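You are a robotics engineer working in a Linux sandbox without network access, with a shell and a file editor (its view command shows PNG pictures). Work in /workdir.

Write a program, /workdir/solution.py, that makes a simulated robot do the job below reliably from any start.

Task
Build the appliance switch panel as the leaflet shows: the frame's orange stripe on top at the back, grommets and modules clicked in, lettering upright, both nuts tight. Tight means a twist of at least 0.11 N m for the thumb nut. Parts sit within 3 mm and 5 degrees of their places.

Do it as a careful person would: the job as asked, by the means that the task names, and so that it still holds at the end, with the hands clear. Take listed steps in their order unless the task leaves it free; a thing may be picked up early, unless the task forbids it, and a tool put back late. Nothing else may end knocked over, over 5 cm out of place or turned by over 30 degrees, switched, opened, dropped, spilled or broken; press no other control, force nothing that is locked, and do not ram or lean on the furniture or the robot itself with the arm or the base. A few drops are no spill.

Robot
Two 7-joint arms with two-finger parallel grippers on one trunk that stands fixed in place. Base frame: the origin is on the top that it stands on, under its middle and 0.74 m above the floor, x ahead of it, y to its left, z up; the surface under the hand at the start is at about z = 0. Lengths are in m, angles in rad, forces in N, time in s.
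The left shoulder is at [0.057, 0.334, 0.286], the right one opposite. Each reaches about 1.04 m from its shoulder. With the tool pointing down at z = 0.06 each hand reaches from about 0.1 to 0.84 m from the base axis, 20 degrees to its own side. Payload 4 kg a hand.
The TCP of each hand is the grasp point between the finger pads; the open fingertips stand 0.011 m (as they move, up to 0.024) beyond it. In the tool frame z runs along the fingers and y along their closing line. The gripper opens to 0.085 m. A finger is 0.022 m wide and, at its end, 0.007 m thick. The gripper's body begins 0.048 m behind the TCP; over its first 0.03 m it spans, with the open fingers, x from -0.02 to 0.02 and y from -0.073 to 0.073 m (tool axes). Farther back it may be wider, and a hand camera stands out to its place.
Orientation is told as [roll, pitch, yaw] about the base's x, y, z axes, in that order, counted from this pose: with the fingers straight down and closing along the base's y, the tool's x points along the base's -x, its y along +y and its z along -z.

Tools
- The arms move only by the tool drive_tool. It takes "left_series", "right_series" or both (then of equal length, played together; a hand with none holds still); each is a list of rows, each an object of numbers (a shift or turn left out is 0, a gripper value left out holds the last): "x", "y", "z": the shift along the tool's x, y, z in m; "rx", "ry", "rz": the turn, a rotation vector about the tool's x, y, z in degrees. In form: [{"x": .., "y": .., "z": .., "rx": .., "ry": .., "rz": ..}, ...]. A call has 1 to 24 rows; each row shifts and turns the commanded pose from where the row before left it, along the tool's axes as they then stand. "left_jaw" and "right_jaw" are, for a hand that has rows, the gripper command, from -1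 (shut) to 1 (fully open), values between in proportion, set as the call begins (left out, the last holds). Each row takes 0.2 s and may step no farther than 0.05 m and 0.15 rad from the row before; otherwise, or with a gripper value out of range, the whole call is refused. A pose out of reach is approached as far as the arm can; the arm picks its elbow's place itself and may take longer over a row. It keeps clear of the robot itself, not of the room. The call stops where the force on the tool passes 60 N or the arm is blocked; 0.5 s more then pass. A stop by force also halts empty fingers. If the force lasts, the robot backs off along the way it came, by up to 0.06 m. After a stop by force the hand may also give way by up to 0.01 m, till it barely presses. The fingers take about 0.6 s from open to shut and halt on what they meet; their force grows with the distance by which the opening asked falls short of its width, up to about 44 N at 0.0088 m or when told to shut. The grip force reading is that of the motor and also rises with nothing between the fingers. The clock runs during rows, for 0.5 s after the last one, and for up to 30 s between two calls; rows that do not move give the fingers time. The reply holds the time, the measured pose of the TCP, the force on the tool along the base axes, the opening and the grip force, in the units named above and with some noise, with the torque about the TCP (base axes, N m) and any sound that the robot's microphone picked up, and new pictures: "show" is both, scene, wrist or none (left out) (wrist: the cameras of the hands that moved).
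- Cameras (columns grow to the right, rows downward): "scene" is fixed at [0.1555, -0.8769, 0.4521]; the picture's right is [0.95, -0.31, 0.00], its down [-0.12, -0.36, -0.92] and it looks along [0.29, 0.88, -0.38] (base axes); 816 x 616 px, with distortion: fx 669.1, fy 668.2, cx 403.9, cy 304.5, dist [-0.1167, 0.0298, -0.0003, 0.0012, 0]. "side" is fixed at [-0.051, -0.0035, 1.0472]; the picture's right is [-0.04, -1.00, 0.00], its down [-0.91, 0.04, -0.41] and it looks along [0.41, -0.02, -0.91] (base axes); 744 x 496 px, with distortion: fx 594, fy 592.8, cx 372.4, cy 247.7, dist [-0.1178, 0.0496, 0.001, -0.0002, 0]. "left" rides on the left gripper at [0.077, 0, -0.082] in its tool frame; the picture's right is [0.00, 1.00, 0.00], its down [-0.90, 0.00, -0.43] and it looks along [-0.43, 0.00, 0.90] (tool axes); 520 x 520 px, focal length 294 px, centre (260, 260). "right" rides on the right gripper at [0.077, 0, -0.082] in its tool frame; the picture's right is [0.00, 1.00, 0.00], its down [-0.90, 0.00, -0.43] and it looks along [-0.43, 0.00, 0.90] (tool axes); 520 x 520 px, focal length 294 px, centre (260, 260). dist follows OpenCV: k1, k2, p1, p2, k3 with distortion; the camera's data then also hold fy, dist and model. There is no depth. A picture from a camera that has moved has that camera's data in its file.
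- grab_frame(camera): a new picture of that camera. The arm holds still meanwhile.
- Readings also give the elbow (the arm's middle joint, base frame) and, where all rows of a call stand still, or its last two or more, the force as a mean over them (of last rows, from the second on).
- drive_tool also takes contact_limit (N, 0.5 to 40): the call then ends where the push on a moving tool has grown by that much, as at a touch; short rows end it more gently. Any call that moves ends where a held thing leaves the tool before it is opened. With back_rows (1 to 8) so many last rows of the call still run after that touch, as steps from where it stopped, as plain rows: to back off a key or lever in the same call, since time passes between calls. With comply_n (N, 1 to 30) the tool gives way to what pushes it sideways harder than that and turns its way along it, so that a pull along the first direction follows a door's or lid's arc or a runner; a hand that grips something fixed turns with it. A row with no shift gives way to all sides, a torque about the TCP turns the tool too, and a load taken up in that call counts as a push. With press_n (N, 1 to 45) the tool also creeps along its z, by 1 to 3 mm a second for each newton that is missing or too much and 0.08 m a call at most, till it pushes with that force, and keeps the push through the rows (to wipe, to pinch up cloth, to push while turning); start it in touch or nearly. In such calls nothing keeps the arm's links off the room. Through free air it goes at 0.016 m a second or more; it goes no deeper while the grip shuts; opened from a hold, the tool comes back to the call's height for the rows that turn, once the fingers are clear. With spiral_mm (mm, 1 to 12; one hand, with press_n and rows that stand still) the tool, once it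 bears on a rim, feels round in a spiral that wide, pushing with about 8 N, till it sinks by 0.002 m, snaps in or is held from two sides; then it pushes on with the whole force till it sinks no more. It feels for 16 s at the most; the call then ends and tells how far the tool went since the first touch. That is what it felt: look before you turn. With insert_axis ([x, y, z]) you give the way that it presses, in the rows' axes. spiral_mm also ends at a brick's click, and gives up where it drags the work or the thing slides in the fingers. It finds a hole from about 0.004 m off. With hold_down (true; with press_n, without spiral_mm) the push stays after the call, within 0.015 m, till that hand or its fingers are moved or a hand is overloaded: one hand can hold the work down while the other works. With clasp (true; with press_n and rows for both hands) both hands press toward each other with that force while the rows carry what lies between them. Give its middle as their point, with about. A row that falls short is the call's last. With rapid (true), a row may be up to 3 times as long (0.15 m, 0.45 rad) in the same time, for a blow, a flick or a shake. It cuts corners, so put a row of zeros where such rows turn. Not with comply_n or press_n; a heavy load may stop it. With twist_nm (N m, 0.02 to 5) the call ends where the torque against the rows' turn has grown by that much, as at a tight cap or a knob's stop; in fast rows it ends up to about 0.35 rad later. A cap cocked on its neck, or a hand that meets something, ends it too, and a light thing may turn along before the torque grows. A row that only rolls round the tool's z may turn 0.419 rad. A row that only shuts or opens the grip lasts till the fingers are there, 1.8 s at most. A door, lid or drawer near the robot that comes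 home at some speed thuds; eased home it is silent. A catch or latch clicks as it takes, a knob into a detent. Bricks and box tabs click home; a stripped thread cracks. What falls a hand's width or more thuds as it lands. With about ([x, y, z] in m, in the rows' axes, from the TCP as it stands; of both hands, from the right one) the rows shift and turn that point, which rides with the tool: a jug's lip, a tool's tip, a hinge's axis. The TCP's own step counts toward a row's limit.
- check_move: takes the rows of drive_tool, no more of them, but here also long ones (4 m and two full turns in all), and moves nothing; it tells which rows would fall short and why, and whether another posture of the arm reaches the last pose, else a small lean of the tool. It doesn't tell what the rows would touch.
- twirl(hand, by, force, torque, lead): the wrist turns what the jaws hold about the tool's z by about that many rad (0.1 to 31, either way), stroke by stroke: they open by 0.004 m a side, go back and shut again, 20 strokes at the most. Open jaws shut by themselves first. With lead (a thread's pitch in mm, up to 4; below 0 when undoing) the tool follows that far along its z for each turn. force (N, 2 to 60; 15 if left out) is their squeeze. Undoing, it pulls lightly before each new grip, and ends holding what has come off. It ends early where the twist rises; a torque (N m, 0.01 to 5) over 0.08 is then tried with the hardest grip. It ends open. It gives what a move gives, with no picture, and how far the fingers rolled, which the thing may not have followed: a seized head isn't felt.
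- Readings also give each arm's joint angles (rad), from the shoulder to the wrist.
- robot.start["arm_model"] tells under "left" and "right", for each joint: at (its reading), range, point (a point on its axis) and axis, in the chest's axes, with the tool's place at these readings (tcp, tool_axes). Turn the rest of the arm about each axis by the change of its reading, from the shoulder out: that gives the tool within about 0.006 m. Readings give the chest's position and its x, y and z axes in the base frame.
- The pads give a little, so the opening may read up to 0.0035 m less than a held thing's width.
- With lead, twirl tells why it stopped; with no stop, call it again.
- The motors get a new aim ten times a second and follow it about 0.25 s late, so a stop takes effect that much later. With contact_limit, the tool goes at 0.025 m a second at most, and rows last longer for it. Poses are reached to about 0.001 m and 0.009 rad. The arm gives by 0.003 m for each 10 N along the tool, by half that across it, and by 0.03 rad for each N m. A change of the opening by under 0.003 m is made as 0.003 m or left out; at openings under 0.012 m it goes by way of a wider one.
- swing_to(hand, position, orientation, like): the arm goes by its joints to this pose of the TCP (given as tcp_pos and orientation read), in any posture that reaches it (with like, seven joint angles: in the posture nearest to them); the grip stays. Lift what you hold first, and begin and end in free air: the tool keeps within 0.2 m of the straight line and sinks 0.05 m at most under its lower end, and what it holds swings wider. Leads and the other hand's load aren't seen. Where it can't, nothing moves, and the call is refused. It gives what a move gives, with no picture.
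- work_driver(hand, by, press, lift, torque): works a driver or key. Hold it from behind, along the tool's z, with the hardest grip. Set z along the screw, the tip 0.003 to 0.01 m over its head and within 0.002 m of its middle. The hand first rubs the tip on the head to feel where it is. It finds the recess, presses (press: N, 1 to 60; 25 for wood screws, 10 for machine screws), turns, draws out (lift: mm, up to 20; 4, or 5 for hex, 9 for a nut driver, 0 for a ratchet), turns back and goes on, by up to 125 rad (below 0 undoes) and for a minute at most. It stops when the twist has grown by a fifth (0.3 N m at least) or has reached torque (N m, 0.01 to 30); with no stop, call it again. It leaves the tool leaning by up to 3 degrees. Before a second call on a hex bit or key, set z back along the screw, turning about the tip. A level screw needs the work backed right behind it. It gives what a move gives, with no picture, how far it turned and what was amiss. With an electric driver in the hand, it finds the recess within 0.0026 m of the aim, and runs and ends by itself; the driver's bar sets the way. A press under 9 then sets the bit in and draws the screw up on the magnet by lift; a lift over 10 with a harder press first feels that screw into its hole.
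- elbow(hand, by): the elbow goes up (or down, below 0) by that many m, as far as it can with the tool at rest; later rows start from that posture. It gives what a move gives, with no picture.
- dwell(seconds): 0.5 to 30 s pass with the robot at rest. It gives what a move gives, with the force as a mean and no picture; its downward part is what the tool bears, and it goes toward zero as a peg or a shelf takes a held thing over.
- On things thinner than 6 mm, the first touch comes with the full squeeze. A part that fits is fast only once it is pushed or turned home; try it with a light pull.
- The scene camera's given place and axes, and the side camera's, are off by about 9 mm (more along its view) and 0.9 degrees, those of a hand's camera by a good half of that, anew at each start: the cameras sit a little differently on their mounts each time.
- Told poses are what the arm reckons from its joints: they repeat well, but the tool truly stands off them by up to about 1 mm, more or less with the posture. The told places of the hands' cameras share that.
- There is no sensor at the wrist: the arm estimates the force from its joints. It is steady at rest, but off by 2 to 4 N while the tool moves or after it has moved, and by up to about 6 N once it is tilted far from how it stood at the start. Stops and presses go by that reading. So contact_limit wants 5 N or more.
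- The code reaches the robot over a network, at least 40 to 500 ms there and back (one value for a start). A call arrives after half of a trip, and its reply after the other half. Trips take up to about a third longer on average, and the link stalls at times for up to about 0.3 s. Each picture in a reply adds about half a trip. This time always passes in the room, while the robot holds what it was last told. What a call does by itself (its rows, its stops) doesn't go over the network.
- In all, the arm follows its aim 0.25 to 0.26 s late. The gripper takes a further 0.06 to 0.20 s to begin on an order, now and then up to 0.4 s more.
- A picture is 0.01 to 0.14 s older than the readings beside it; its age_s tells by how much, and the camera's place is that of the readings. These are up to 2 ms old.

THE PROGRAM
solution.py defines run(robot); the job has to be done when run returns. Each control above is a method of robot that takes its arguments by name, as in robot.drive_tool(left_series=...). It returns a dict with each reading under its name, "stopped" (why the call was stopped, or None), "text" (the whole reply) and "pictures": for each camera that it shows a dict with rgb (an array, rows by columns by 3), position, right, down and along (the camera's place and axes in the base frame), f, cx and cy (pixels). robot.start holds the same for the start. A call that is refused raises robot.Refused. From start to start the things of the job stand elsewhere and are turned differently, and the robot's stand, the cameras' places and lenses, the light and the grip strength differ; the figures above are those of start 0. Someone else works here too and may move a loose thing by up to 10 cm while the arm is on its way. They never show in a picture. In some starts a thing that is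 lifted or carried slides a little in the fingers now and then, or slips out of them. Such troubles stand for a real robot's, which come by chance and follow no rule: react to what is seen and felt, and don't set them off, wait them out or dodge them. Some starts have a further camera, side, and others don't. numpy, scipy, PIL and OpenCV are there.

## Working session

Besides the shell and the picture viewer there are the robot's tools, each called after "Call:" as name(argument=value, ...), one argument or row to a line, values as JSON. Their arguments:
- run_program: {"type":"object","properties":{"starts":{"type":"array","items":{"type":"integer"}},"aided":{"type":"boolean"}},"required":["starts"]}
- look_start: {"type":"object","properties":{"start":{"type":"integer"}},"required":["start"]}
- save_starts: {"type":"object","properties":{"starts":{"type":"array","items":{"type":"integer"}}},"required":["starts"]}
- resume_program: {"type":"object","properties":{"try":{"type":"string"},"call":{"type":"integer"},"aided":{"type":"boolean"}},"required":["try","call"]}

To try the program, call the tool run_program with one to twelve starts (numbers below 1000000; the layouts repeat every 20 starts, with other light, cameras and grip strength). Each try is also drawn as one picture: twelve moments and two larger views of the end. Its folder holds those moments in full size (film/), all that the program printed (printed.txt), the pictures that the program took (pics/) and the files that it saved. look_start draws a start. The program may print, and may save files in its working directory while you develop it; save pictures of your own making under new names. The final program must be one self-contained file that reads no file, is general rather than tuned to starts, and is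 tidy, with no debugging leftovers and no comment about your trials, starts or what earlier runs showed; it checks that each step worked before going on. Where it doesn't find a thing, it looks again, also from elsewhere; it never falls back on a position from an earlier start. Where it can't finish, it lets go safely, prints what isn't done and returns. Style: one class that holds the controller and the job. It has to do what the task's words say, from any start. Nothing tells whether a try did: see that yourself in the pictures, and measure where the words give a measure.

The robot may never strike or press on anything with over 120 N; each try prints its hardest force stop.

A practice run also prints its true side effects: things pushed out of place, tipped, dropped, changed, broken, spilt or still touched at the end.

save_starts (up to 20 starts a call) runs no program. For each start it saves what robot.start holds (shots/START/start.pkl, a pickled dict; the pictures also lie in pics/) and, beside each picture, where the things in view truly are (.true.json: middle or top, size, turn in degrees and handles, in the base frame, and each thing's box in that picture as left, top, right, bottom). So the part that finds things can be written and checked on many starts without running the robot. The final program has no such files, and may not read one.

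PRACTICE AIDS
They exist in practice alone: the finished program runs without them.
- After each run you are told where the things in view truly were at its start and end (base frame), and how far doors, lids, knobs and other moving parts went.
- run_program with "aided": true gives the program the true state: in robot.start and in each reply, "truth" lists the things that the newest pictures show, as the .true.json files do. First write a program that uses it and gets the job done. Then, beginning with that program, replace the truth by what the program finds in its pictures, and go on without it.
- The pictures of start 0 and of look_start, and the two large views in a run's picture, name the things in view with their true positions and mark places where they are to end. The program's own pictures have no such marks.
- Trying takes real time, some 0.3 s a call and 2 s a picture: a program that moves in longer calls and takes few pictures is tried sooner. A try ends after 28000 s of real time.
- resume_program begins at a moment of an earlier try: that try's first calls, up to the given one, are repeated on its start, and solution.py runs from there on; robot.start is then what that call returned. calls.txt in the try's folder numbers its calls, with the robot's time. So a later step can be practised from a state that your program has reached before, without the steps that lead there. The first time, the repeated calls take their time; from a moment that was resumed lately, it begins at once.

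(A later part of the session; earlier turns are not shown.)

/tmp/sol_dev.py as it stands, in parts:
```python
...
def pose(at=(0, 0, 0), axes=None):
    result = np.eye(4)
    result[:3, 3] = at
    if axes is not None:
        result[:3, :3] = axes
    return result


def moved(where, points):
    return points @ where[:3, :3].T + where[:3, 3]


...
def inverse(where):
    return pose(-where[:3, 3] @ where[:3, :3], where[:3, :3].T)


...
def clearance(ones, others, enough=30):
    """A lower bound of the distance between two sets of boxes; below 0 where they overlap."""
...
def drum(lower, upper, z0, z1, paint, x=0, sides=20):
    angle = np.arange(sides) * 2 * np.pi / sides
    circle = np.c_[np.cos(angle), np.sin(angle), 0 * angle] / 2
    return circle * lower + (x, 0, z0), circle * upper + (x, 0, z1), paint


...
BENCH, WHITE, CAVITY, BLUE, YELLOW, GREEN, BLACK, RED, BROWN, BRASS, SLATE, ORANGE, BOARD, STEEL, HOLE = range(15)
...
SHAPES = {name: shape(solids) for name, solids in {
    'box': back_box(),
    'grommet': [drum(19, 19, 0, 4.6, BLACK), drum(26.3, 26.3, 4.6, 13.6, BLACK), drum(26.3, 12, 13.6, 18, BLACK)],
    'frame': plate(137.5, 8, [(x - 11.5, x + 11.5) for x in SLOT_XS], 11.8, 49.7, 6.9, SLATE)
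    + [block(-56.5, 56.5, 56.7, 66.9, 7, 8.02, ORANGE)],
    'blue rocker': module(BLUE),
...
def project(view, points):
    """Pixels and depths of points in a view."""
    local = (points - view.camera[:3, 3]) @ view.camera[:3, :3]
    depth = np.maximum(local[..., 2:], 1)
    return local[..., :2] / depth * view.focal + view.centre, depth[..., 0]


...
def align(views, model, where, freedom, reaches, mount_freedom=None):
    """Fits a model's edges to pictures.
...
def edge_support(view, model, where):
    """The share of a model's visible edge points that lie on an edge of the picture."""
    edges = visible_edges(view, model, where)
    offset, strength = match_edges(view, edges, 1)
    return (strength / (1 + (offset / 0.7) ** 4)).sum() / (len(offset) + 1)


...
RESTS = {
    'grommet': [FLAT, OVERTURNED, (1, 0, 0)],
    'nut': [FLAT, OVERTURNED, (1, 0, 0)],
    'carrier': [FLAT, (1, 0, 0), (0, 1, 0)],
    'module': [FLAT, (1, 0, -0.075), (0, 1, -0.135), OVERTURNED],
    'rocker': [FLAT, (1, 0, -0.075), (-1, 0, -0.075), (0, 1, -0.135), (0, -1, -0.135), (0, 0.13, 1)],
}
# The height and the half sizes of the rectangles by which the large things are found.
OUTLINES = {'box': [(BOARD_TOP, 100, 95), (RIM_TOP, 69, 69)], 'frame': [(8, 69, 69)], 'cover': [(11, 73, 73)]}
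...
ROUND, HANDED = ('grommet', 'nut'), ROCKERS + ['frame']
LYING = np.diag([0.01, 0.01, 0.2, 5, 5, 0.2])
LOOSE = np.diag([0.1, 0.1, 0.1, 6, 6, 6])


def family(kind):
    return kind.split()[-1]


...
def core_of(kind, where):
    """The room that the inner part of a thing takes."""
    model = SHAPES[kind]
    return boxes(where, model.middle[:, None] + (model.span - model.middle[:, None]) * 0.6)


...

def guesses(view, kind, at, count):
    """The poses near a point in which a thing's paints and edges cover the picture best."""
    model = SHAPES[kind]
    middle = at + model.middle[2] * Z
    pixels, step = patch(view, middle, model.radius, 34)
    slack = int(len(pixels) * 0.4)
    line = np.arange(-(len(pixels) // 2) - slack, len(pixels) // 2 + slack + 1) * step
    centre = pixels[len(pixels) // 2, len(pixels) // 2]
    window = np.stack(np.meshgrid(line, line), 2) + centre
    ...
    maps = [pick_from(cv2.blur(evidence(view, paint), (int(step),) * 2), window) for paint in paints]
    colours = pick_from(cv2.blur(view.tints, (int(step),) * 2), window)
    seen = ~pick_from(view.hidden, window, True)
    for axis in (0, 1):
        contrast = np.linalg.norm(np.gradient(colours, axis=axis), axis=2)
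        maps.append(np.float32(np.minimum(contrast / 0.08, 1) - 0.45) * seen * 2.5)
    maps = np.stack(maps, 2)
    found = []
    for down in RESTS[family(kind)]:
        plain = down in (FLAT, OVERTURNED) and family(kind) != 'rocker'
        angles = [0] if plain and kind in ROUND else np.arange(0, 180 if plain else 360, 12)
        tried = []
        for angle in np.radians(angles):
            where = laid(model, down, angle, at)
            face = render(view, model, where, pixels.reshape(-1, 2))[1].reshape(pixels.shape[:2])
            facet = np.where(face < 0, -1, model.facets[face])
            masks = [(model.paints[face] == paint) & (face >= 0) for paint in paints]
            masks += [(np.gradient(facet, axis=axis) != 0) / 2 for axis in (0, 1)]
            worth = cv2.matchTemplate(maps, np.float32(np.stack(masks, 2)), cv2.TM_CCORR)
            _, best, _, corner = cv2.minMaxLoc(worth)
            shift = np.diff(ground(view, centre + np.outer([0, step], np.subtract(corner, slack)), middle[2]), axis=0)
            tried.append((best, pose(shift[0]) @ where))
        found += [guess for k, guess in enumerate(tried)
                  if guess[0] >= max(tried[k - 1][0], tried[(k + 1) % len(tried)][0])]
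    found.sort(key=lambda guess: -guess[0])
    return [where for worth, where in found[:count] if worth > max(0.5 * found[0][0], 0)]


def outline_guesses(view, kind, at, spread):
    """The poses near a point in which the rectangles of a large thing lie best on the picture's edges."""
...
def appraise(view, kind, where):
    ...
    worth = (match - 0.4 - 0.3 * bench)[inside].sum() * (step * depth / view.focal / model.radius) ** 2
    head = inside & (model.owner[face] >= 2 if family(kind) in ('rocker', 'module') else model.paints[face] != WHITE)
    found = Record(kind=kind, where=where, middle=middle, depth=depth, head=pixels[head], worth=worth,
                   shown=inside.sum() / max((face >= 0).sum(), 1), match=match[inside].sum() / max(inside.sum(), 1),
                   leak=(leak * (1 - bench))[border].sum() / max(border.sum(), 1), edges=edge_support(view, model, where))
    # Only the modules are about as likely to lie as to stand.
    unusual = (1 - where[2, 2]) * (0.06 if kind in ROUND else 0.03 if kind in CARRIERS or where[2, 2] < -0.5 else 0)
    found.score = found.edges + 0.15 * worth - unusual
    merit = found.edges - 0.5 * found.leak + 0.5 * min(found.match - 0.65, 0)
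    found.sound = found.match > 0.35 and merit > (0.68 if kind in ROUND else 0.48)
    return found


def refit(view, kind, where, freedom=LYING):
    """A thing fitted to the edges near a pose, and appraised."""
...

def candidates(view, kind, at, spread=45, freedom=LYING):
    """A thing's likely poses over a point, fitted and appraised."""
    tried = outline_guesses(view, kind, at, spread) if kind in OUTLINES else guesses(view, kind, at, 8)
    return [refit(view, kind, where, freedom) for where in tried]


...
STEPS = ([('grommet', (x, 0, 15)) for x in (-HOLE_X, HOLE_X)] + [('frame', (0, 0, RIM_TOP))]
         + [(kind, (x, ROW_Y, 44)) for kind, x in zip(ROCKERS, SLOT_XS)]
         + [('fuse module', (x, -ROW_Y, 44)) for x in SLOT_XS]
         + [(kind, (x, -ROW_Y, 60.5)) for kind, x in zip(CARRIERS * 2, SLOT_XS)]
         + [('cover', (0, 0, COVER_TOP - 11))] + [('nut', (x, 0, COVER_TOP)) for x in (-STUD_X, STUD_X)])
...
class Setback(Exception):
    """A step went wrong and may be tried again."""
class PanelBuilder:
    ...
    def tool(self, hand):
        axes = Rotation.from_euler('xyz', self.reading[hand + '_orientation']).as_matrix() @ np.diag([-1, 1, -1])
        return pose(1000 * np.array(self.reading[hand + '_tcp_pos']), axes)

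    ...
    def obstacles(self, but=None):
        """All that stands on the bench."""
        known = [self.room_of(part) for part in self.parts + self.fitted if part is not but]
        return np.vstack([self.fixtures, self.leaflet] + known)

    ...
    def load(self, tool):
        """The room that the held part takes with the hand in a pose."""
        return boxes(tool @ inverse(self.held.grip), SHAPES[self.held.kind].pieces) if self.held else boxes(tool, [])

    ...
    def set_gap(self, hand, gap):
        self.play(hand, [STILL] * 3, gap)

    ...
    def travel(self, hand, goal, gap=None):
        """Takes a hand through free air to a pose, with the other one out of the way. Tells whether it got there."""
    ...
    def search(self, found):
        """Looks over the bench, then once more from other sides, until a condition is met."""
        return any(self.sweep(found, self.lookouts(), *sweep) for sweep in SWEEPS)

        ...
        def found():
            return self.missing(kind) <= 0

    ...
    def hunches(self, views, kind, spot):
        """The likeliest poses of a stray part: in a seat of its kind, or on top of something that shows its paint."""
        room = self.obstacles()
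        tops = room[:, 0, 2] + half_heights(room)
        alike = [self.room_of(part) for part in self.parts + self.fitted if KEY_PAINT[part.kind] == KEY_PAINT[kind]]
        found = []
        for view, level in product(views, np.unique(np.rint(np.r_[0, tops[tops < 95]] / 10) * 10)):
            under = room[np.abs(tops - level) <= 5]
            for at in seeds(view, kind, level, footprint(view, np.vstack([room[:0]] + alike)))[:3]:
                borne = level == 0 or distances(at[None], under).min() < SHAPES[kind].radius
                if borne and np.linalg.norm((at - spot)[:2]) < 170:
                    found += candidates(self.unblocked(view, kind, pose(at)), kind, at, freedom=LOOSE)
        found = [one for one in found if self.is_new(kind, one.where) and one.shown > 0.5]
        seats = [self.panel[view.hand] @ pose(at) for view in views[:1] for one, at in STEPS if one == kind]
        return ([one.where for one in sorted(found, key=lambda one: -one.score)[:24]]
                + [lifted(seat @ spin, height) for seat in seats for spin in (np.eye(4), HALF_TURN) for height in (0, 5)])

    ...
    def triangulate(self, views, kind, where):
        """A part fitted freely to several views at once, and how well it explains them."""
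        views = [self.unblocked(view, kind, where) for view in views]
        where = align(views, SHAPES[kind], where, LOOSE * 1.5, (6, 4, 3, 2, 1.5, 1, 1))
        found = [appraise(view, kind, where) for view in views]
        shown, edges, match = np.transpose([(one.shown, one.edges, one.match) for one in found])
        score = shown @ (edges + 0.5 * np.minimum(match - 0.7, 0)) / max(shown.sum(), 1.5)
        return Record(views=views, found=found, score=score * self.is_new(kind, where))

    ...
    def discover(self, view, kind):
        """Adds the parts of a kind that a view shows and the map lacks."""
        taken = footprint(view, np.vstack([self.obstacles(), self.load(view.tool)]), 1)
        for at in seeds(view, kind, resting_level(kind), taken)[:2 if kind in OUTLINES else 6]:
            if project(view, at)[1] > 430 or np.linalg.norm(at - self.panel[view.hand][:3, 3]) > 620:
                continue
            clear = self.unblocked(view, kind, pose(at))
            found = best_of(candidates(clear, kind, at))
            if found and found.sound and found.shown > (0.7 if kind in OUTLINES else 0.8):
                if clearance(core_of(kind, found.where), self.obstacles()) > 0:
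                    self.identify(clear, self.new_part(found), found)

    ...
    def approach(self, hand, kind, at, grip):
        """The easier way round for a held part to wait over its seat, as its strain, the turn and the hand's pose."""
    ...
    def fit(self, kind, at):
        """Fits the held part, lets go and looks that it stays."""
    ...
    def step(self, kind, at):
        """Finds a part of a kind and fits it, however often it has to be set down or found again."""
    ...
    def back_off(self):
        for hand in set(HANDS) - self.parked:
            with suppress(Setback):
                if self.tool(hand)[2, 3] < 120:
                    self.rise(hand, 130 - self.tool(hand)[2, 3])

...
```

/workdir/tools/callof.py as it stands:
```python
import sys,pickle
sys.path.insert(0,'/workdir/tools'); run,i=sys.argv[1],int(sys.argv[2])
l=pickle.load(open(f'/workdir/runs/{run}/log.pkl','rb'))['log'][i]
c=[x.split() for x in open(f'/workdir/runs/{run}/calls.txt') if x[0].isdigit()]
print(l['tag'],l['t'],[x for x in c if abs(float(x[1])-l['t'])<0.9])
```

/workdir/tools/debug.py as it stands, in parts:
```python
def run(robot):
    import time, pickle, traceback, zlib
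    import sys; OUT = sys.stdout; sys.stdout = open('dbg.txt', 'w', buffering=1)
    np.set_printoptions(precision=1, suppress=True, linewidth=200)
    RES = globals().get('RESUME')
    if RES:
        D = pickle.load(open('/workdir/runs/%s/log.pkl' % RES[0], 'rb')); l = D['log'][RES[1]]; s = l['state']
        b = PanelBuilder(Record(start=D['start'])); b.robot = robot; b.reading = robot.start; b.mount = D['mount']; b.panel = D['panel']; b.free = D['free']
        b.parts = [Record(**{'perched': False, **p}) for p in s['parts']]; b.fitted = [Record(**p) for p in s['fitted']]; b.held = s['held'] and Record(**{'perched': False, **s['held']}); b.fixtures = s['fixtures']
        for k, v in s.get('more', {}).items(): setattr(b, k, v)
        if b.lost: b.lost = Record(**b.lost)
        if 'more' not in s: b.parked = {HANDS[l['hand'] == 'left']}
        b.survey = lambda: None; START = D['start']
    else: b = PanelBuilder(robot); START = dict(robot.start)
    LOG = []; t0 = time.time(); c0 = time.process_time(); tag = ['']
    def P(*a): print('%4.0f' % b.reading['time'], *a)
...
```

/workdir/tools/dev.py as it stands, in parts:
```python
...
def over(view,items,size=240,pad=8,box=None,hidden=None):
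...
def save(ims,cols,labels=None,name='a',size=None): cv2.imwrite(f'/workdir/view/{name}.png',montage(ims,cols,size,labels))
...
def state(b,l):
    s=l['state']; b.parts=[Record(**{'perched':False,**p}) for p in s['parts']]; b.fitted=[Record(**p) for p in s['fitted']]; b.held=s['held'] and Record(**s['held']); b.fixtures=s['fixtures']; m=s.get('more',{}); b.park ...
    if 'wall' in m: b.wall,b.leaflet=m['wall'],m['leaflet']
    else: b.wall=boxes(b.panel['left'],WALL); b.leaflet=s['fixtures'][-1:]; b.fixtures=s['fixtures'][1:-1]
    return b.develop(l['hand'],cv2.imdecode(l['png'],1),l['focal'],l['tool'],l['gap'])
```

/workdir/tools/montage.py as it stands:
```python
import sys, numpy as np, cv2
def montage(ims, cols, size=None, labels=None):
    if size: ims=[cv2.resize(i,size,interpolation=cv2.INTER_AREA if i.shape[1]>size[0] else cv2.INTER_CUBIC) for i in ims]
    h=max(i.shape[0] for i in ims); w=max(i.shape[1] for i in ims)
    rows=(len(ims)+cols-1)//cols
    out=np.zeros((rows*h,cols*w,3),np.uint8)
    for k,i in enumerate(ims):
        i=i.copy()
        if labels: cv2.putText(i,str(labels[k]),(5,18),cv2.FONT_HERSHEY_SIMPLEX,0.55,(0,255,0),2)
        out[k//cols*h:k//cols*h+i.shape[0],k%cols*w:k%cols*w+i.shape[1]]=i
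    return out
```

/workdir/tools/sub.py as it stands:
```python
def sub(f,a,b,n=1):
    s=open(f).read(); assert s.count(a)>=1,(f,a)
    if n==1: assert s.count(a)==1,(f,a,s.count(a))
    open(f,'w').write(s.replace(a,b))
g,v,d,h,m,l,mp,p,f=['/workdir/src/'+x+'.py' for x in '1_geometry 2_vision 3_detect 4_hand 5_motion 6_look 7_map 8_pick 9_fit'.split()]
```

```bash
cd /workdir; python3 - <<'E'
exec(open('/workdir/tools/sub.py').read())
sub('/workdir/tools/debug.py',"D = pickle.load(open('/workdir/runs/%s/log.pkl' % RES[0], 'rb')); l = D['log'][RES[1]]; s = l['state']",
"""def off(l): return abs(l['t'] - robot.start['time']) + np.linalg.norm(l['tool'][:3, 3] - 1000 * np.array(robot.start[l['hand'] + '_tcp_pos']))
        D = min((pickle.load(open('/workdir/runs/%s/log.pkl' % r, 'rb')) for r in RES), key=lambda D: min(map(off, D['log']))); l = min(D['log'], key=off); s = l['state']; print('resumed', l['tag'], l['t'], off(l))""")
E
cat > /tmp/drop.py <<'E'

RESUME = ['018_start6']
def EXPERIMENT(b, P):
    rng = np.random.default_rng(int(b.reading['time']) + 1); left = [4]; ta = b.take_aim
    def take_aim(kind, at):
        if left[0] > 0:
            left[0] -= 1; part = b.held; hand = part.hand
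            waiting = b.approach(hand, kind, at, part.grip)[2]
            off = rng.normal(0, 30 if kind not in OUTLINES else 20, 3) * (1, 1, 0) * (rng.random() > 0.25) + Z * rng.uniform(0, 15)
            b.travel(hand, pose(off) @ waiting); P('DROP', kind, off)
            b.held = None; b.set_gap(hand, part.width + 3); b.set_gap(hand, part.width + 20)
            b.lost = Record(kind=kind, at=b.tool(hand)[:3, 3]); raise Setback('dropped')
        return ta(kind, at)
    b.take_aim = take_aim
    kind, at = STEPS[len(b.fitted)]
    try: b.fit(kind, at)
    except Setback: b.back_off(); b.step(kind, at)
E
cat tools/mk.sh; cat tools/debug.py /tmp/drop.py > /tmp/extra.py; tools/mk.sh /tmp/extra.py; for i in 76 82 85; do python3 tools/callof.py 018_start6 $i; done
```

```text
#!/bin/bash
# usage: mk.sh [extra files]  -> builds /workdir/solution.py
cat /workdir/src/[0-9]*.py "$@" > /workdir/solution.py; python3 -m py_compile /workdir/solution.py
inspect 918.6 [['617', '917.7', 's', 'drive_tool'], ['618', '918.6', 's', 'drive_tool']]
inspect 985.3 [['669', '984.6', 's', 'drive_tool'], ['670', '985.3', 's', 'drive_tool']]
inspect 1005.7 [['685', '1005.0', 's', 'drive_tool'], ['686', '1005.7', 's', 'drive_tool']]
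```

Call:
resume_program(
  try="018_start6",
  call=130,
  aided=true,
)

```text
start 6: the program ran to its end; ended at 641 s after 300 calls; force stops 0; side effects: none; picture: runs/019_start6/film.png
truly, at the start (base frame, m): grid frame middle [0.312, -0.333, 0.018], turned -84.0 degrees; brown fuse carrier middle [0.439, 0.363, 0.016], turned 84.0 degrees; red fuse carrier middle [0.524, 0.233, 0.016], turned -65.0 degrees; brown fuse carrier middle [0.504, -0.144, 0.016], turned -37.0 degrees; red fuse carrier middle [0.21, 0.293, 0.016], turned -144.0 degrees; brass cover plate middle [0.498, -0.297, 0.017], turned -88.0 degrees; cable grommet middle [0.226, -0.186, 0.009], turned -58.0 degrees; cable grommet middle [0.376, -0.185, 0.009], turned -126.0 degrees; blue rocker module middle [0.525, 0.174, 0.012], turned -163.0 degrees; fuse module middle [0.283, 0.088, 0.012], turned 88.0 degrees; yellow rocker module middle [0.342, 0.282, 0.02], turned -95.0 degrees; fuse module middle [0.331, 0.151, 0.012], turned 169.0 degrees; green rocker module middle [0.426, 0.167, 0.012], turned -80.0 degrees; fuse module middle [0.347, 0.212, 0.018], turned -69.0 degrees; black rocker module middle [0.443, 0.256, 0.02], turned -85.0 degrees; fuse module middle [0.349, 0.364, 0.012], turned 11.0 degrees
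truly, at the end (base frame, m): grid frame middle [0.312, -0.333, 0.018], turned -84.0 degrees; brown fuse carrier middle [0.439, 0.363, 0.016], turned 84.0 degrees; red fuse carrier middle [0.524, 0.233, 0.016], turned -65.0 degrees; brown fuse carrier middle [0.504, -0.144, 0.016], turned -37.0 degrees; red fuse carrier middle [0.21, 0.293, 0.016], turned -144.0 degrees; brass cover plate middle [0.498, -0.297, 0.017], turned -88.0 degrees; cable grommet middle [0.312, -0.026, 0.033], turned -47.0 degrees; cable grommet middle [0.365, -0.014, 0.024], turned -88.0 degrees; blue rocker module middle [0.525, 0.174, 0.012], turned -163.0 degrees; fuse module middle [0.283, 0.088, 0.012], turned 88.0 degrees; yellow rocker module middle [0.342, 0.282, 0.02], turned -95.0 degrees; fuse module middle [0.331, 0.151, 0.012], turned 169.0 degrees; green rocker module middle [0.426, 0.167, 0.012], turned -80.0 degrees; fuse module middle [0.347, 0.212, 0.018], turned -69.0 degrees; black rocker module middle [0.443, 0.256, 0.02], turned -85.0 degrees; fuse module middle [0.349, 0.364, 0.012], turned 11.0 degrees
fitted 1
```

Call:
resume_program(
  try="018_start6",
  call=434,
  aided=true,
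)

```text
start 6: the program ran to its end; ended at 1325 s after 389 calls; force stops 0; side effects: none; picture: runs/020_start6/film.png
truly, at the start (base frame, m): grid frame middle [0.312, -0.333, 0.018], turned -84.0 degrees; brown fuse carrier middle [0.439, 0.363, 0.016], turned 84.0 degrees; red fuse carrier middle [0.524, 0.233, 0.016], turned -65.0 degrees; brown fuse carrier middle [0.504, -0.144, 0.016], turned -37.0 degrees; red fuse carrier middle [0.21, 0.293, 0.016], turned -144.0 degrees; brass cover plate middle [0.498, -0.297, 0.017], turned -88.0 degrees; cable grommet middle [0.226, -0.186, 0.009], turned -58.0 degrees; cable grommet middle [0.376, -0.185, 0.009], turned -126.0 degrees; blue rocker module middle [0.525, 0.174, 0.012], turned -163.0 degrees; fuse module middle [0.283, 0.088, 0.012], turned 88.0 degrees; yellow rocker module middle [0.342, 0.282, 0.02], turned -95.0 degrees; fuse module middle [0.331, 0.151, 0.012], turned 169.0 degrees; green rocker module middle [0.426, 0.167, 0.012], turned -80.0 degrees; fuse module middle [0.347, 0.212, 0.018], turned -69.0 degrees; black rocker module middle [0.443, 0.256, 0.02], turned -85.0 degrees; fuse module middle [0.349, 0.364, 0.012], turned 11.0 degrees
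truly, at the end (base frame, m): grid frame middle [0.365, -0.04, 0.062], turned -90.0 degrees; brown fuse carrier middle [0.439, 0.363, 0.016], turned 84.0 degrees; red fuse carrier middle [0.524, 0.233, 0.016], turned -65.0 degrees; brown fuse carrier middle [0.504, -0.144, 0.016], turned -37.0 degrees; red fuse carrier middle [0.21, 0.293, 0.016], turned -144.0 degrees; brass cover plate middle [0.498, -0.297, 0.017], turned -88.0 degrees; cable grommet middle [0.365, -0.014, 0.024], turned -88.0 degrees; blue rocker module middle [0.396, -0.001, 0.064], turned -90.0 degrees; fuse module middle [0.062, -0.021, 0.012], turned -23.0 degrees; yellow rocker module middle [0.396, -0.027, 0.064], turned -90.0 degrees; fuse module middle [0.334, -0.028, 0.062], turned -90.0 degrees; green rocker module middle [0.396, -0.053, 0.064], turned -89.0 degrees; fuse module middle [0.334, -0.002, 0.062], turned -89.0 degrees; black rocker module middle [0.396, -0.079, 0.064], turned -90.0 degrees; fuse module middle [0.334, -0.06, 0.075], turned -90.0 degrees; thumb nut middle [0.529, 0.044, 0.009], turned 79.0 degrees
fitted 9
```

```bash
cd /workdir; cut -c1-170 runs/019_start6/dbg.txt | grep -v "swing off" | head -60; cut -c1-170 runs/020_start6/dbg.txt | grep -v "swing off"| head -60
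```

```text
resumed inspect 240.4 0.3316624790355426
 242 DROP grommet [-44.2  43.5   3.3]
 243   heard in  thud
 284   hunt grommet [321.6 -22.3   0. ] True #0-4
 284   recovered grommet [321.6 -22.3   0. ] 0 ['grommet@[323 -49]^0.0 z32']
 284 PLAN grommet grommet@[323 -49]^0.0 right STAGE cost 21.3 lean 2
 310   picked gap 25.5 moved 0.5 #5
 323   inhand [-0.   0.1 -1.3] [ 0.1  0.6 -0. ] e0.61 #6
 330   set down grommet@[ 642 -216]^0.0
 330 PLAN grommet grommet@[ 642 -216]^0.0 right STAGE cost 9.5 lean 57
Trying again, since the grommet was not where it had been seen.
 364   hunt grommet [ 636.5 -244.7    0. ] True #9-13
 364   recovered grommet [ 636.5 -244.7    0. ] 0 ['grommet@[ 645 -218]^-0.0 z13']
 364 PLAN grommet grommet@[ 645 -218]^-0.0 right STAGE cost 17.8 lean 3
 378   picked gap 25.5 moved 0.8 #14
 380   inhand [ 2.6  0.1 -1.1] [ 0.1 -1.6  0. ] e0.62 #15
 387   set down grommet@[ 642 -216]^0.0
 387 PLAN grommet grommet@[ 642 -216]^0.0 right STAGE cost 17.8 lean 0
Trying again, since the grommet was not where it had been seen.
 421   hunt grommet [ 639.7 -227.     0. ] True #18-22
 421   recovered grommet [ 639.7 -227.     0. ] 0 ['grommet@[ 641 -218]^0.0 z12']
 421 PLAN grommet grommet@[ 641 -218]^0.0 right STAGE cost 17.9 lean 6
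 440   picked gap 25.5 moved 0.7 #23
 442   inhand [ 1.8 -0.1  1.6] [-0.  -0.7  0. ] e0.55 #24
 449   set down grommet@[ 642 -251]^0.0
 449 PLAN grommet grommet@[ 642 -251]^0.0 right STAGE cost 9.5 lean 57
Trying again, since the grommet was not where it had been seen.
 480   hunt grommet [ 636.5 -279.7    0. ] True #27-31
 480   recovered grommet [ 636.5 -279.7    0. ] 0 ['grommet@[ 642 -250]^-0.0 z12']
 480 PLAN grommet grommet@[ 642 -250]^-0.0 right STAGE cost 17.8 lean 6
 495   picked gap 25.5 moved 0.5 #32
 497   inhand [0.2 0.2 0.2] [ 0.1 -0.6 -0. ] e0.54 #33
 504   set down grommet@[ 642 -251]^0.0
 504 PLAN grommet grommet@[ 642 -251]^0.0 right STAGE cost 17.8 lean 0
Trying again, since the grommet was not where it had been seen.
 539   hunt grommet [ 639.7 -262.     0. ] True #36-40
 539   recovered grommet [ 639.7 -262.     0. ] 0 ['grommet@[ 641 -252]^0.0 z13']
 539 PLAN grommet grommet@[ 641 -252]^0.0 right STAGE cost 17.8 lean 4
Trying again, since the fingers did not close on the grommet as they should.
 561 PLAN grommet grommet@[ 641 -252]^0.0 right STAGE cost 17.8 lean 4
Trying again, since the grommet was not where it had been seen.
 591   hunt grommet [ 640.7 -262.7    0. ] True #44-48
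 591   recovered grommet [ 640.7 -262.7    0. ] 0 ['grommet@[ 594 -324]^1.0 z-1']
 591 PLAN grommet grommet@[ 594 -324]^1.0 right direct cost 0.0 lean 3
 606   picked gap 25.5 moved 0.3 #49
 613 DROP grommet [-7.5 31.8  1.9]
Trying again, since dropped.
 641   hunt grommet [358.4 -34.6   0. ] True #50-54
 641   recovered grommet [358.4 -34.6   0. ] 0 ['grommet@[306 -32]^-0.1 z33']
Traceback (most recent call last):
  File "solution.py", line 1997, in EXPERIMENT
    try: b.fit(kind, at)
         ~~~~~^^^^^^^^^^
  File "solution.py", line 1814, in fit
    seat = self.lay_on(kind, at) if kind == 'cover' else self.insert(kind, at)
                                                         ~~~~~~~~~~~^^^^^^^^^^
  File "solution.py", line 1749, in insert
    seat = self.take_aim(kind, at)
  File "solution.py", line 1993, in take_aim
    b.lost = Record(kind=kind, at=b.tool(hand)[:3, 3]); raise Setback('dropped')
resumed inspect 656.2 0.2449489742783561
 658 DROP fuse module [-49.1  18.8  12.7]
 704   hunt fuse module [286.3 -34.9   0. ] False #0-4
 772   recovered fuse module [286.3 -34.9   0. ] 0 ['fuse module@[366 367]^0.1 z11', 'fuse module@[ 82 -29]^0.1 z11']
 772 PLAN fuse module fuse module@[366 367]^0.1 right STAGE cost 12.5 lean 20
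Trying again, since the fingers did not close on the fuse module as they should.
 807 PLAN fuse module fuse module@[366 367]^0.1 right STAGE cost 11.9 lean 20
Trying again, since the fuse module was not where it had been seen.
 826   recovered fuse module [339.1 362.1   0. ] 0 ['fuse module@[ 82 -29]^0.1 z11', 'fuse module@[335 300]^0.1 z11']
 826 PLAN fuse module fuse module@[335 300]^0.1 left STAGE cost 17.3 lean 20
 841   picked gap 42.0 moved 0.5 #13
 844   inhand [-0.9 -0.   0.3] [-0.2  2.1 -0.3] e0.82 #14
 851   set down fuse module@[377 131]^0.1
 851 PLAN fuse module fuse module@[377 131]^0.1 right STAGE cost 10.5 lean 20
 877   picked gap 42.0 moved 1.2 #15
 886   inhand [0.4 0.1 0.4] [ 0.  -0.  -0.1] e0.62 #16
 893   set down fuse module@[360 195]^1.0
 893 PLAN fuse module fuse module@[360 195]^1.0 right direct cost 0.0 lean 0
 905   picked gap 33.9 moved 0.8 #17
 908 DROP fuse module [-32.3  11.    4.2]
Trying again, since dropped.
 931   hunt fuse module [303.1 -41.7   0. ] False #18-22
 944   recovered fuse module [303.1 -41.7   0. ] 0 ['fuse module@[ 82 -29]^0.1 z11', 'fuse module@[100 -39]^0.1 z18']
 944 PLAN fuse module fuse module@[100 -39]^0.1 right STAGE cost 9.3 lean 30
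 960   picked gap 24.9 moved 1.2 #24
 965   inhand [-0.5  1.6 -1.3] [ 0.5 -0.2 -0. ] e0.80 #25
 972   set down fuse module@[325 125]^1.0
 972 PLAN fuse module fuse module@[325 125]^1.0 right direct cost 0.0 lean 0
 985   picked gap 33.9 moved 1.0 #26
 991 DROP fuse module [0.3 9.8 4.6]
Trying again, since dropped.
1014   hunt fuse module [334.7 -44.1   0. ] True #27-31
1014   recovered fuse module [334.7 -44.1   0. ] 0 ['fuse module@[ 80 -28]^0.1 z11', 'fuse module@[330 -52]^0.0 z77']
1014 PLAN fuse module fuse module@[330 -52]^0.0 right STAGE cost 35.1 lean 2
1037   picked gap 42.0 moved 0.2 #32
1040   inhand [0.1 0.4 0.2] [-0.3  0.2  0.4] e0.64 #33
1047   set down fuse module@[386 140]^0.1
1047 PLAN fuse module fuse module@[386 140]^0.1 right STAGE cost 9.3 lean 20
1059   picked gap 42.0 moved 0.5 #34
1066   inhand [-0.1  0.2 -2.1] [-0.   1.7  0.3] e0.69 #35
1073   set down fuse module@[465 125]^1.0
1073 PLAN fuse module fuse module@[465 125]^1.0 right direct cost 0.0 lean 0
1083   picked gap 33.9 moved 0.2 #36
1086 DROP fuse module [0.  0.  7.1]
Trying again, since dropped.
1121   hunt fuse module [335.2 -52.9   0. ] False #37-41
1285   hunt fuse module [ 499.  -298.5    0. ] False #51-55
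1324   hunt fuse module [335.2 -52.9   0. ] True #56-60
1324   recovered fuse module [335.2 -52.9   0. ] 0 ['fuse module@[ 80 -28]^0.1 z11', 'fuse module@[334 -67]^-1.0 z81']
Traceback (most recent call last):
  File "solution.py", line 1997, in EXPERIMENT
    try: b.fit(kind, at)
         ~~~~~^^^^^^^^^^
  File "solution.py", line 1814, in fit
    seat = self.lay_on(kind, at) if kind == 'cover' else self.insert(kind, at)
                                                         ~~~~~~~~~~~^^^^^^^^^^
  File "solution.py", line 1749, in insert
    seat = self.take_aim(kind, at)
  File "solution.py", line 1993, in take_aim
    b.lost = Record(kind=kind, at=b.tool(hand)[:3, 3]); raise Setback('dropped')
```

```bash
cd /workdir; export OMP_NUM_THREADS=1; tail -6 runs/019_start6/dbg.txt | cut -c1-150; tail -3 runs/020_start6/dbg.txt | cut -c1-150; cat > /tmp/a.py <<'E'
exec(open('/workdir/tools/dev.py').read())
ims=[]
b,D=load('019_start6')
for n in (0,3,7,8,16,17,52,53):
    l=D['log'][n]; v=state(b,l)
    t=[t for t in l['truth'] if 'grommet' in t['name'] and abs(t['centre'][2]-0.024)>0.002]
    print(n,l['tag'],[(np.round(np.array(x['centre'])*1000),x['tilt']) for x in t])
    c=np.array(t[0]['centre'])*1000 if t else b.parts[-1].where[:3,3]; px,dp=project(v,c)
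    ims.append(over(v,[],250,box=(*px,90*294/dp)))
b,D=load('020_start6')
for n,c in ((28,(330,-55,78)),(30,(330,-55,78)),(38,(334,-55,75)),(39,(334,-55,75)),(40,(334,-55,75)),(41,(334,-55,75)),(57,(334,-55,75)),(58,(334,-55,75))):
    l=D['log'][n]; v=state(b,l); px,dp=project(v,np.array(c,float))
    ims.append(over(v,[],250,box=(*px,130*294/dp)))
print([t for t in l['truth'] if 'fuse module' in t['name']])
save(ims,4,size=(300,300))
E
python3 /tmp/a.py
```

```text
    try: r = f(*a, **k)
             ~^^^^^^^^^
  File "solution.py", line 1523, in choose
    raise RuntimeError(f'no hand can take the {kind}')
RuntimeError: no hand can take the grommet
 641 END fitted 1 pics 55 real 346 cpu 44
    raise RuntimeError(f'no hand can take the {kind}')
RuntimeError: no hand can take the fuse module
1324 END fitted 9 pics 61 real 686 cpu 140
0 look [(array([314., -50.,  33.]), 90)]
3 look [(array([314., -50.,  33.]), 90)]
7 pick [(array([ 643., -226.,   13.]), 90)]
8 look [(array([ 643., -226.,   13.]), 90)]
16 pick [(array([ 639., -226.,   13.]), 90)]
17 look [(array([ 639., -226.,   13.]), 90)]
52 look [(array([312., -26.,  33.]), 90)]
53 look [(array([312., -26.,  33.]), 90)]
[{'name': 'fuse module', 'centre': [0.062, -0.021, 0.012], 'size': [0.025, 0.042, 0.036], 'yaw': -23.0, 'tilt': 86, 'foot_top_z': [-0.002, 0.026]}, {'name': 'fuse module', 'centre': [0.334, -0.028, 0.062], 'size': [0.025, 0.042, 0.036], 'yaw': -90.0, 'tilt': 0, 'foot_top_z': [0.044, 0.08]}, {'name': 'fuse module', 'centre': [0.334, -0.002, 0.062], 'size': [0.025, 0.042, 0.036], 'yaw': -89.0, 'tilt': 0, 'foot_top_z': [0.044, 0.08]}, {'name': 'fuse module', 'centre': [0.334, -0.06, 0.075], 'size': [0.025, 0.042, 0.036], 'yaw': -90.0, 'tilt': 54, 'foot_top_z': [0.054, 0.096]}]
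```

View /workdir/view/a.png

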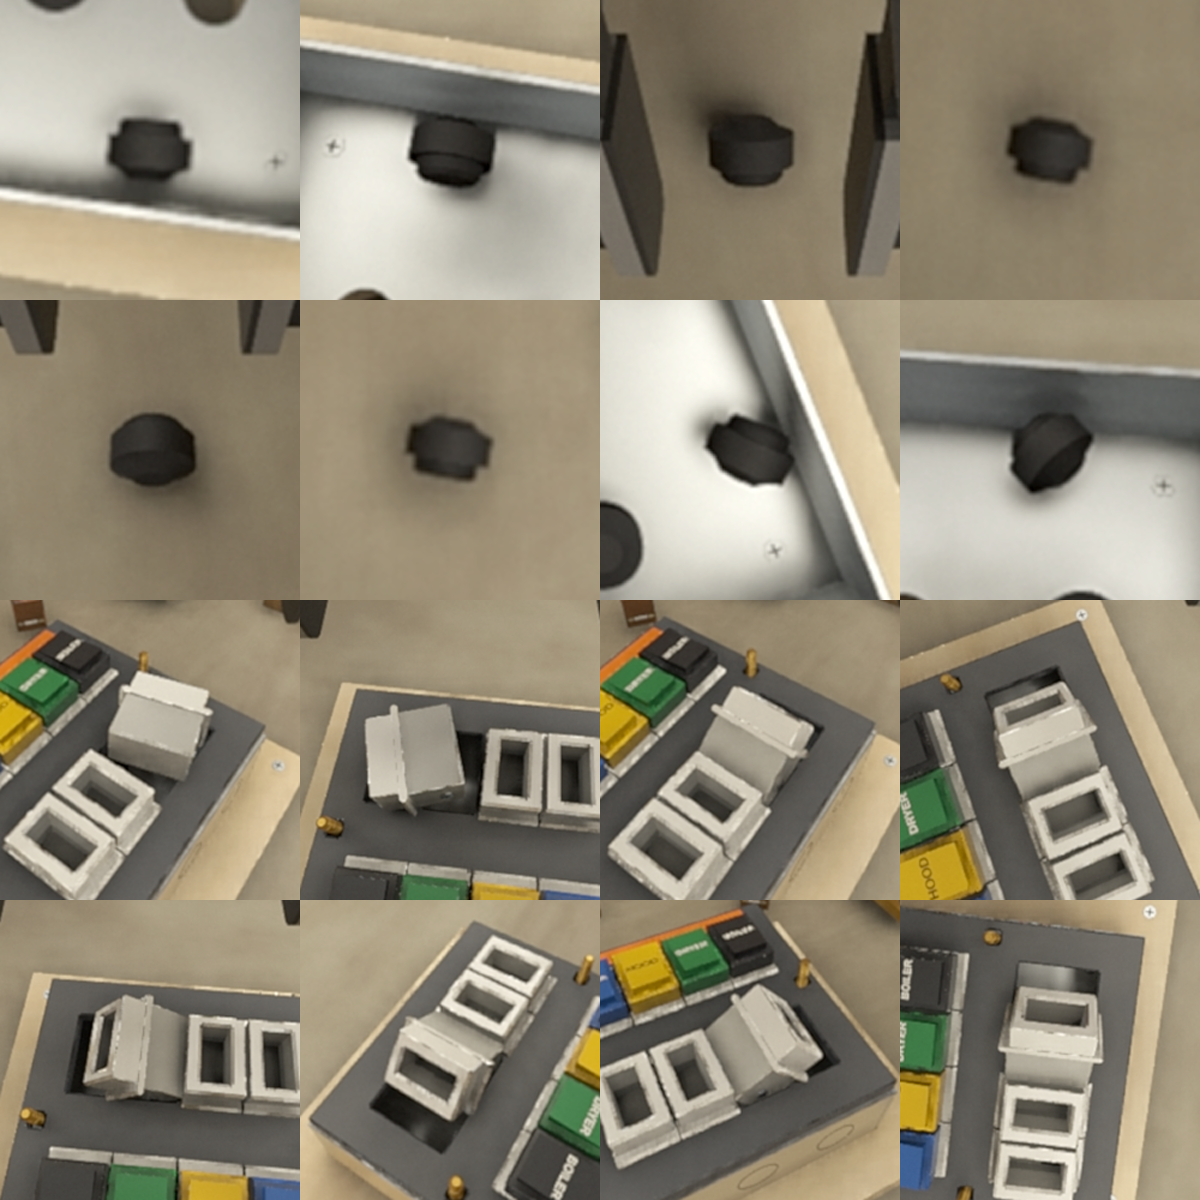

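```bash
cd /workdir; export OMP_NUM_THREADS=1; cat > /tmp/a.py <<'E'
exec(open('/workdir/tools/dev.py').read())
ims=[]
b,D=load('019_start6')
for n in (5,6,14,15,23,33):
    l=D['log'][n]; v=state(b,l)
    w=v.tool@inverse(b.held.grip) if b.held else [p for p in b.parts if p.kind=='grommet'][0].where
    w=align([v],SHAPES['grommet'],w,LOOSE*0.3,(3,2,1))
    px,dp=project(v,moved(w,9*Z)); print(n,l['tag'],dp,edge_support(v,SHAPES['grommet'],w))
    v.rgb=v.rgb*1.8
    ims+=[over(v,[],300,box=(*px,40*294/dp)),over(v,[('grommet',w)],300,box=(*px,40*294/dp))]
save(ims,4,size=(300,300))
E
python3 /tmp/a.py
```

```text
5 pick 187.80711207648076 0.6484853522094092
6 inspect 121.40092994910908 0.632471316099839
14 pick 189.65102405734888 0.6367725990736626
15 inspect 121.61194360025704 0.5857235100250432
23 pick 186.94912060617912 0.7279664898230096
33 inspect 120.82001452428231 0.6068644137296698
```

View /workdir/view/a.png

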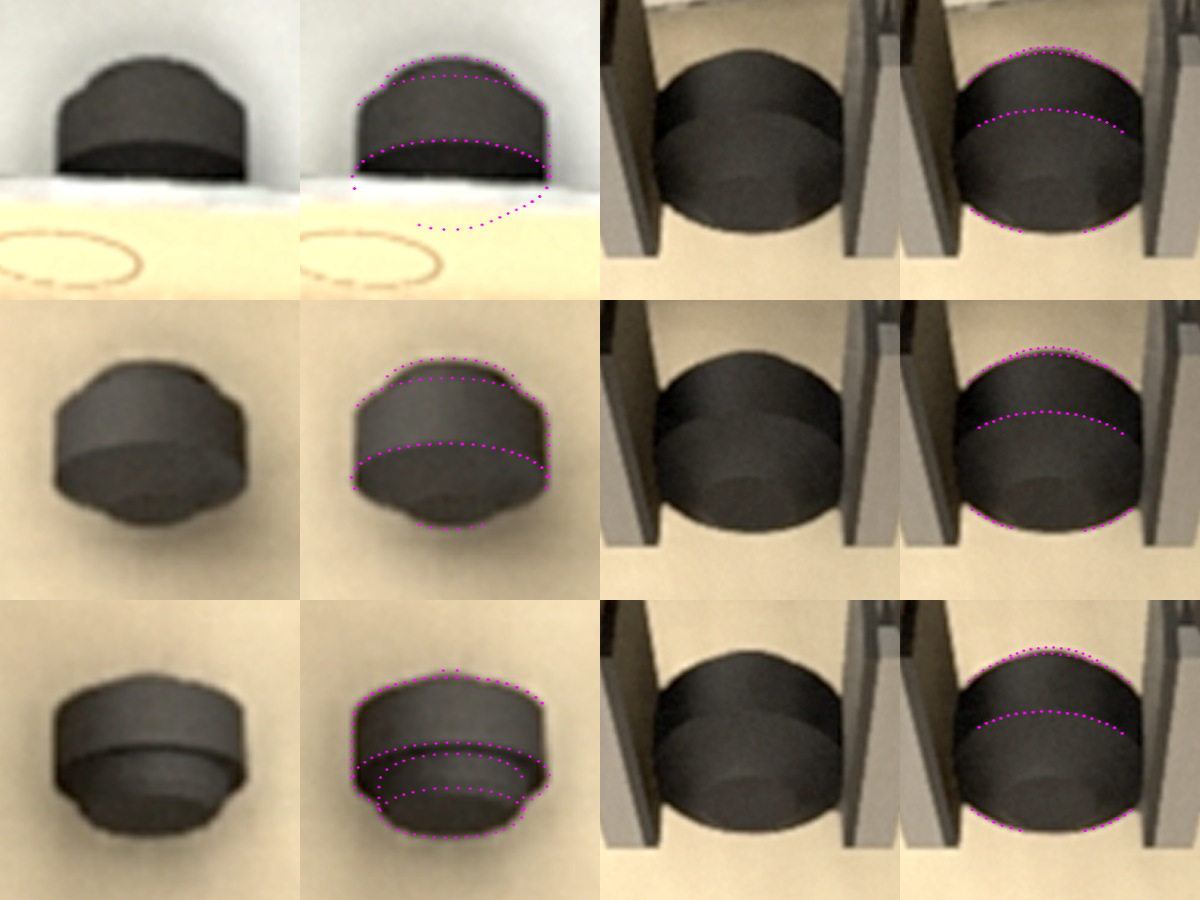

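```bash
cd /workdir; export OMP_NUM_THREADS=1; python3 - <<'E'
exec(open('/workdir/tools/sub.py').read())
sub(g,"'grommet': [drum(19, 19, 0, 4.6, BLACK), drum(26.3, 26.3, 4.6, 13.6, BLACK), drum(26.3, 12, 13.6, 18, BLACK)],","'grommet': [drum(16.5, 20.3, 0, 4.6, BLACK), drum(26.1, 26.1, 4.6, 13.6, BLACK), drum(26.1, 12, 13.6, 18, BLACK)],")
sub(d,"def guesses(view, kind, at, count):","def guesses(view, kind, at, rests):")
sub(d,"    for down in RESTS[family(kind)]:\n        plain","    for down in rests:\n        plain")
sub(d,"for worth, where in found[:count] if","for worth, where in found[:8] if")
sub(d,'''def candidates(view, kind, at, spread=45, freedom=LYING):
    """A thing's likely poses over a point, fitted and appraised."""
    tried = outline_guesses(view, kind, at, spread) if kind in OUTLINES else guesses(view, kind, at, 8)
    return [refit(view, kind, where, freedom) for where in tried]
''','''def candidates(view, kind, at, spread=45, slanted=False):
    """A thing's likely poses over a point, fitted and appraised."""
    if kind in OUTLINES:
        return [refit(view, kind, where) for where in outline_guesses(view, kind, at, spread)]
    tried = guesses(view, kind, at, RESTS[family(kind)]) + (guesses(view, kind, at, SLANTS) if slanted else [])
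    return [refit(view, kind, where, ASKEW if slanted else LYING) for where in tried]
''')
sub(d,"LOOSE = np.diag([0.1, 0.1, 0.1, 6, 6, 6])\n","LOOSE = np.diag([0.1, 0.1, 0.1, 6, 6, 6])\nASKEW = np.diag([0.25, 0.25, 0.25, 6, 6, 6])\n")
sub(d,"# The height and the half sizes of","SLANTS = [(1, 0, -1), (0, 1, -1), (1, 0, 1), (0, 1, 1), (1, 1, 0)]\n# The height and the half sizes of")
sub(mp,"kind, at, freedom=LOOSE)","kind, at, slanted=True)")
sub(mp,"LOOSE * 1.5","ASKEW")
sub(d,'''    merit = found.edges - 0.5 * found.leak + 0.5 * min(found.match - 0.65, 0)
    found.sound = found.match > 0.35 and merit > (0.68 if kind in ROUND else 0.48)
''','''    found.merit = found.edges - 0.5 * found.leak + 0.5 * min(found.match - 0.65, 0)
    found.sound = found.match > 0.35 and found.merit > (ROUND_MERIT if kind in ROUND and abs(where[2, 2]) > 0.5 else 0.48)
''')
sub(d,"LYING = ","# A round outline is easily seen where there is none, so it has to fit better than others.\nROUND_MERIT = 0.68\nLYING = ")
sub(mp,'''                if clearance(core_of(kind, found.where), self.obstacles()) > 0:
''','''                clear_cut = kind not in ROUND or found.merit > ROUND_MERIT
                if clear_cut and clearance(core_of(kind, found.where), self.obstacles()) > 0:
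''')
E
cat > tools/hunts.py <<'E'
exec(open('/workdir/tools/dev.py').read())
import re
def hunts(run):
    for l in open(f'/workdir/runs/{run}/dbg.txt'):
        m=re.search(r'hunt (.*) \[(.*)\] (\w+) #(\d+)-(\d+)',l)
        if m: yield m.group(1),np.array(m.group(2).split(),float),int(m.group(4)),int(m.group(5))
def one(b,D,kind,spot,i,j,top=3):
    views=[state(b,D['log'][n]) for n in range(i,j+1)]; b.held=None
    known=[moved(p.where,SHAPES[p.kind].middle) for p in b.parts+b.fitted]
    T={tuple(np.round(np.array(t['centre'])*1000)):t['tilt'] for n in range(i,j+1) for t in D['log'][n]['truth'] or [] if all(w in t['name'] for w in kind.split())}
    T={c:t for c,t in T.items() if min(np.linalg.norm(np.array(c)-k) for k in known)>7}
    t0=time.process_time(); H=b.hunches(views,kind,spot); t1=time.process_time()
    S=sorted([(b.triangulate(views,kind,w),k) for k,w in enumerate(H)],key=lambda s:-s[0].score); t2=time.process_time()
    out=[]; 
    for s,k in S:
        c=s.found[0].middle
        if all(np.linalg.norm(c-o)>2 for o in out) and len(out)<top:
            out.append(c); print('      ',k,'%.2f'%s.score,c.round(),'tilt %.0f'%np.degrees(np.arccos(s.found[0].where[2,2])),'e',np.array([f.edges for f in s.found]),'m %.2f'%np.mean([f.match for f in s.found]),'sh %.2f'%np.mean([f.shown for f in s.found]))
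    print('  ^',kind,i,'truth',{tuple(map(int,c)):t for c,t in T.items()},'cpu %.0f+%.0f'%(t1-t0,t2-t1),flush=True)
    return views,S
if __name__=='__main__':
    for a in sys.argv[1:]:
        run,*ids=a.split(':'); b,D=load(run)
        for kind,spot,i,j in hunts(run):
            if not ids or str(i) in ids: one(b,D,kind,spot,i,j)
E
python3 tools/hunts.py 019_start6:0:9:44:50 020_start6
```

```text
       5 0.70 [314. -49.  32.] tilt 91 e [0.72 0.73 0.74 0.66 0.63] m 0.87 sh 1.00
       2 0.54 [311. -50.  30.] tilt 47 e [0.63 0.35 0.63 0.56 0.49] m 0.84 sh 0.97
       11 0.41 [313. -51.  27.] tilt 14 e [0.39 0.47 0.34 0.52 0.36] m 0.80 sh 0.97
  ^ grommet 0 truth {(314, -50, 33): 90} cpu 12+3
       14 0.60 [ 643. -226.   13.] tilt 92 e [0.59 0.61 0.49 0.63 0.69] m 0.91 sh 1.00
       21 0.50 [ 644. -223.    9.] tilt 48 e [0.61 0.21 0.45 0.66 0.58] m 0.75 sh 1.00
       8 0.47 [ 644. -226.    9.] tilt 26 e [0.39 0.44 0.49 0.38 0.65] m 0.79 sh 1.00
  ^ grommet 9 truth {(643, -226, 13): 90} cpu 4+3
       12 0.74 [ 595. -324.    8.] tilt 3 e [0.69 0.82 0.6  0.88 0.69] m 0.97 sh 1.00
       24 0.00 [365. -14.  24.] tilt 1 e [0.   0.   0.   0.   0.79] m 0.18 sh 0.08
       28 0.00 [365. -71.  18.] tilt 1 e [0.   0.   0.   0.   0.71] m 0.01 sh 0.01
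  ^ grommet 44 truth {(595, -324, 9): 0} cpu 4+3
       6 0.66 [313. -26.  32.] tilt 93 e [0.62 0.68 0.59 0.8  0.63] m 0.88 sh 1.00
       16 0.42 [310. -27.  28.] tilt 42 e [0.34 0.25 0.59 0.52 0.41] m 0.82 sh 1.00
       12 0.34 [310. -28.  31.] tilt 27 e [0.24 0.45 0.44 0.29 0.26] m 0.82 sh 0.99
  ^ grommet 50 truth {(312, -26, 33): 90} cpu 12+3
       4 0.28 [335. -81.  50.] tilt 170 e [0.67 0.58 0.39 0.68 0.34] m 0.20 sh 0.73
       2 0.23 [326. -24. 101.] tilt 11 e [0.23 0.19 0.22 0.41 0.21] m 0.70 sh 1.00
       0 0.22 [335. -31. 103.] tilt 12 e [0.25 0.28 0.11 0.54 0.23] m 0.64 sh 1.00
  ^ fuse module 0 truth {(64, -22, 12): 86} cpu 15+5
       0 0.25 [333. -26. 102.] tilt 8 e [0.23 0.26 0.23 0.37 0.31] m 0.71 sh 1.00
       2 0.22 [340. -36. 100.] tilt 177 e [0.18 0.23 0.13 0.51 0.44] m 0.58 sh 1.00
       15 0.20 [340. -32. 100.] tilt 131 e [0.14 0.26 0.15 0.33 0.45] m 0.62 sh 1.00
  ^ fuse module 18 truth {(117, -39, 20): 82} cpu 12+5
       11 0.63 [335. -69.  77.] tilt 89 e [0.63 0.66 0.63 0.62 0.62] m 0.97 sh 1.00
       8 0.54 [334. -64.  71.] tilt 176 e [0.67 0.52 0.61 0.46 0.43] m 0.93 sh 0.96
       14 0.37 [331. -72.  71.] tilt 85 e [0.37 0.39 0.34 0.4  0.31] m 0.99 sh 0.93
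  ^ fuse module 27 truth {(334, -69, 78): 90} cpu 19+5
       21 0.65 [334. -59.  74.] tilt 58 e [0.69 0.71 0.66 0.62 0.58] m 0.97 sh 0.93
       1 0.45 [335. -60.  62.] tilt 138 e [0.65 0.36 0.46 0.48 0.3 ] m 0.95 sh 0.81
       12 0.43 [335. -61.  75.] tilt 85 e [0.43 0.35 0.49 0.47 0.38] m 0.92 sh 0.98
  ^ fuse module 37 truth {(334, -60, 75): 54} cpu 18+5
       9 0.23 [ 469. -306.   15.] tilt 93 e [0.32 0.23 0.39 0.26 0.18] m 0.61 sh 0.92
       3 0.23 [ 466. -285.   14.] tilt 103 e [0.23 0.24 0.24 0.48 0.2 ] m 0.60 sh 0.90
       15 0.23 [ 530. -285.   10.] tilt 97 e [0.33 0.19 0.31 0.17 0.34] m 0.62 sh 0.73
  ^ fuse module 51 truth {(334, -60, 75): 54} cpu 14+4
       3 0.61 [334. -60.  75.] tilt 52 e [0.6  0.6  0.67 0.6  0.58] m 0.97 sh 0.96
       4 0.53 [334. -63.  64.] tilt 167 e [0.67 0.33 0.52 0.58 0.57] m 0.94 sh 0.82
       7 0.40 [334. -61.  79.] tilt 132 e [0.56 0.45 0.38 0.31 0.3 ] m 0.93 sh 1.00
  ^ fuse module 56 truth {(334, -60, 75): 54} cpu 17+5
```

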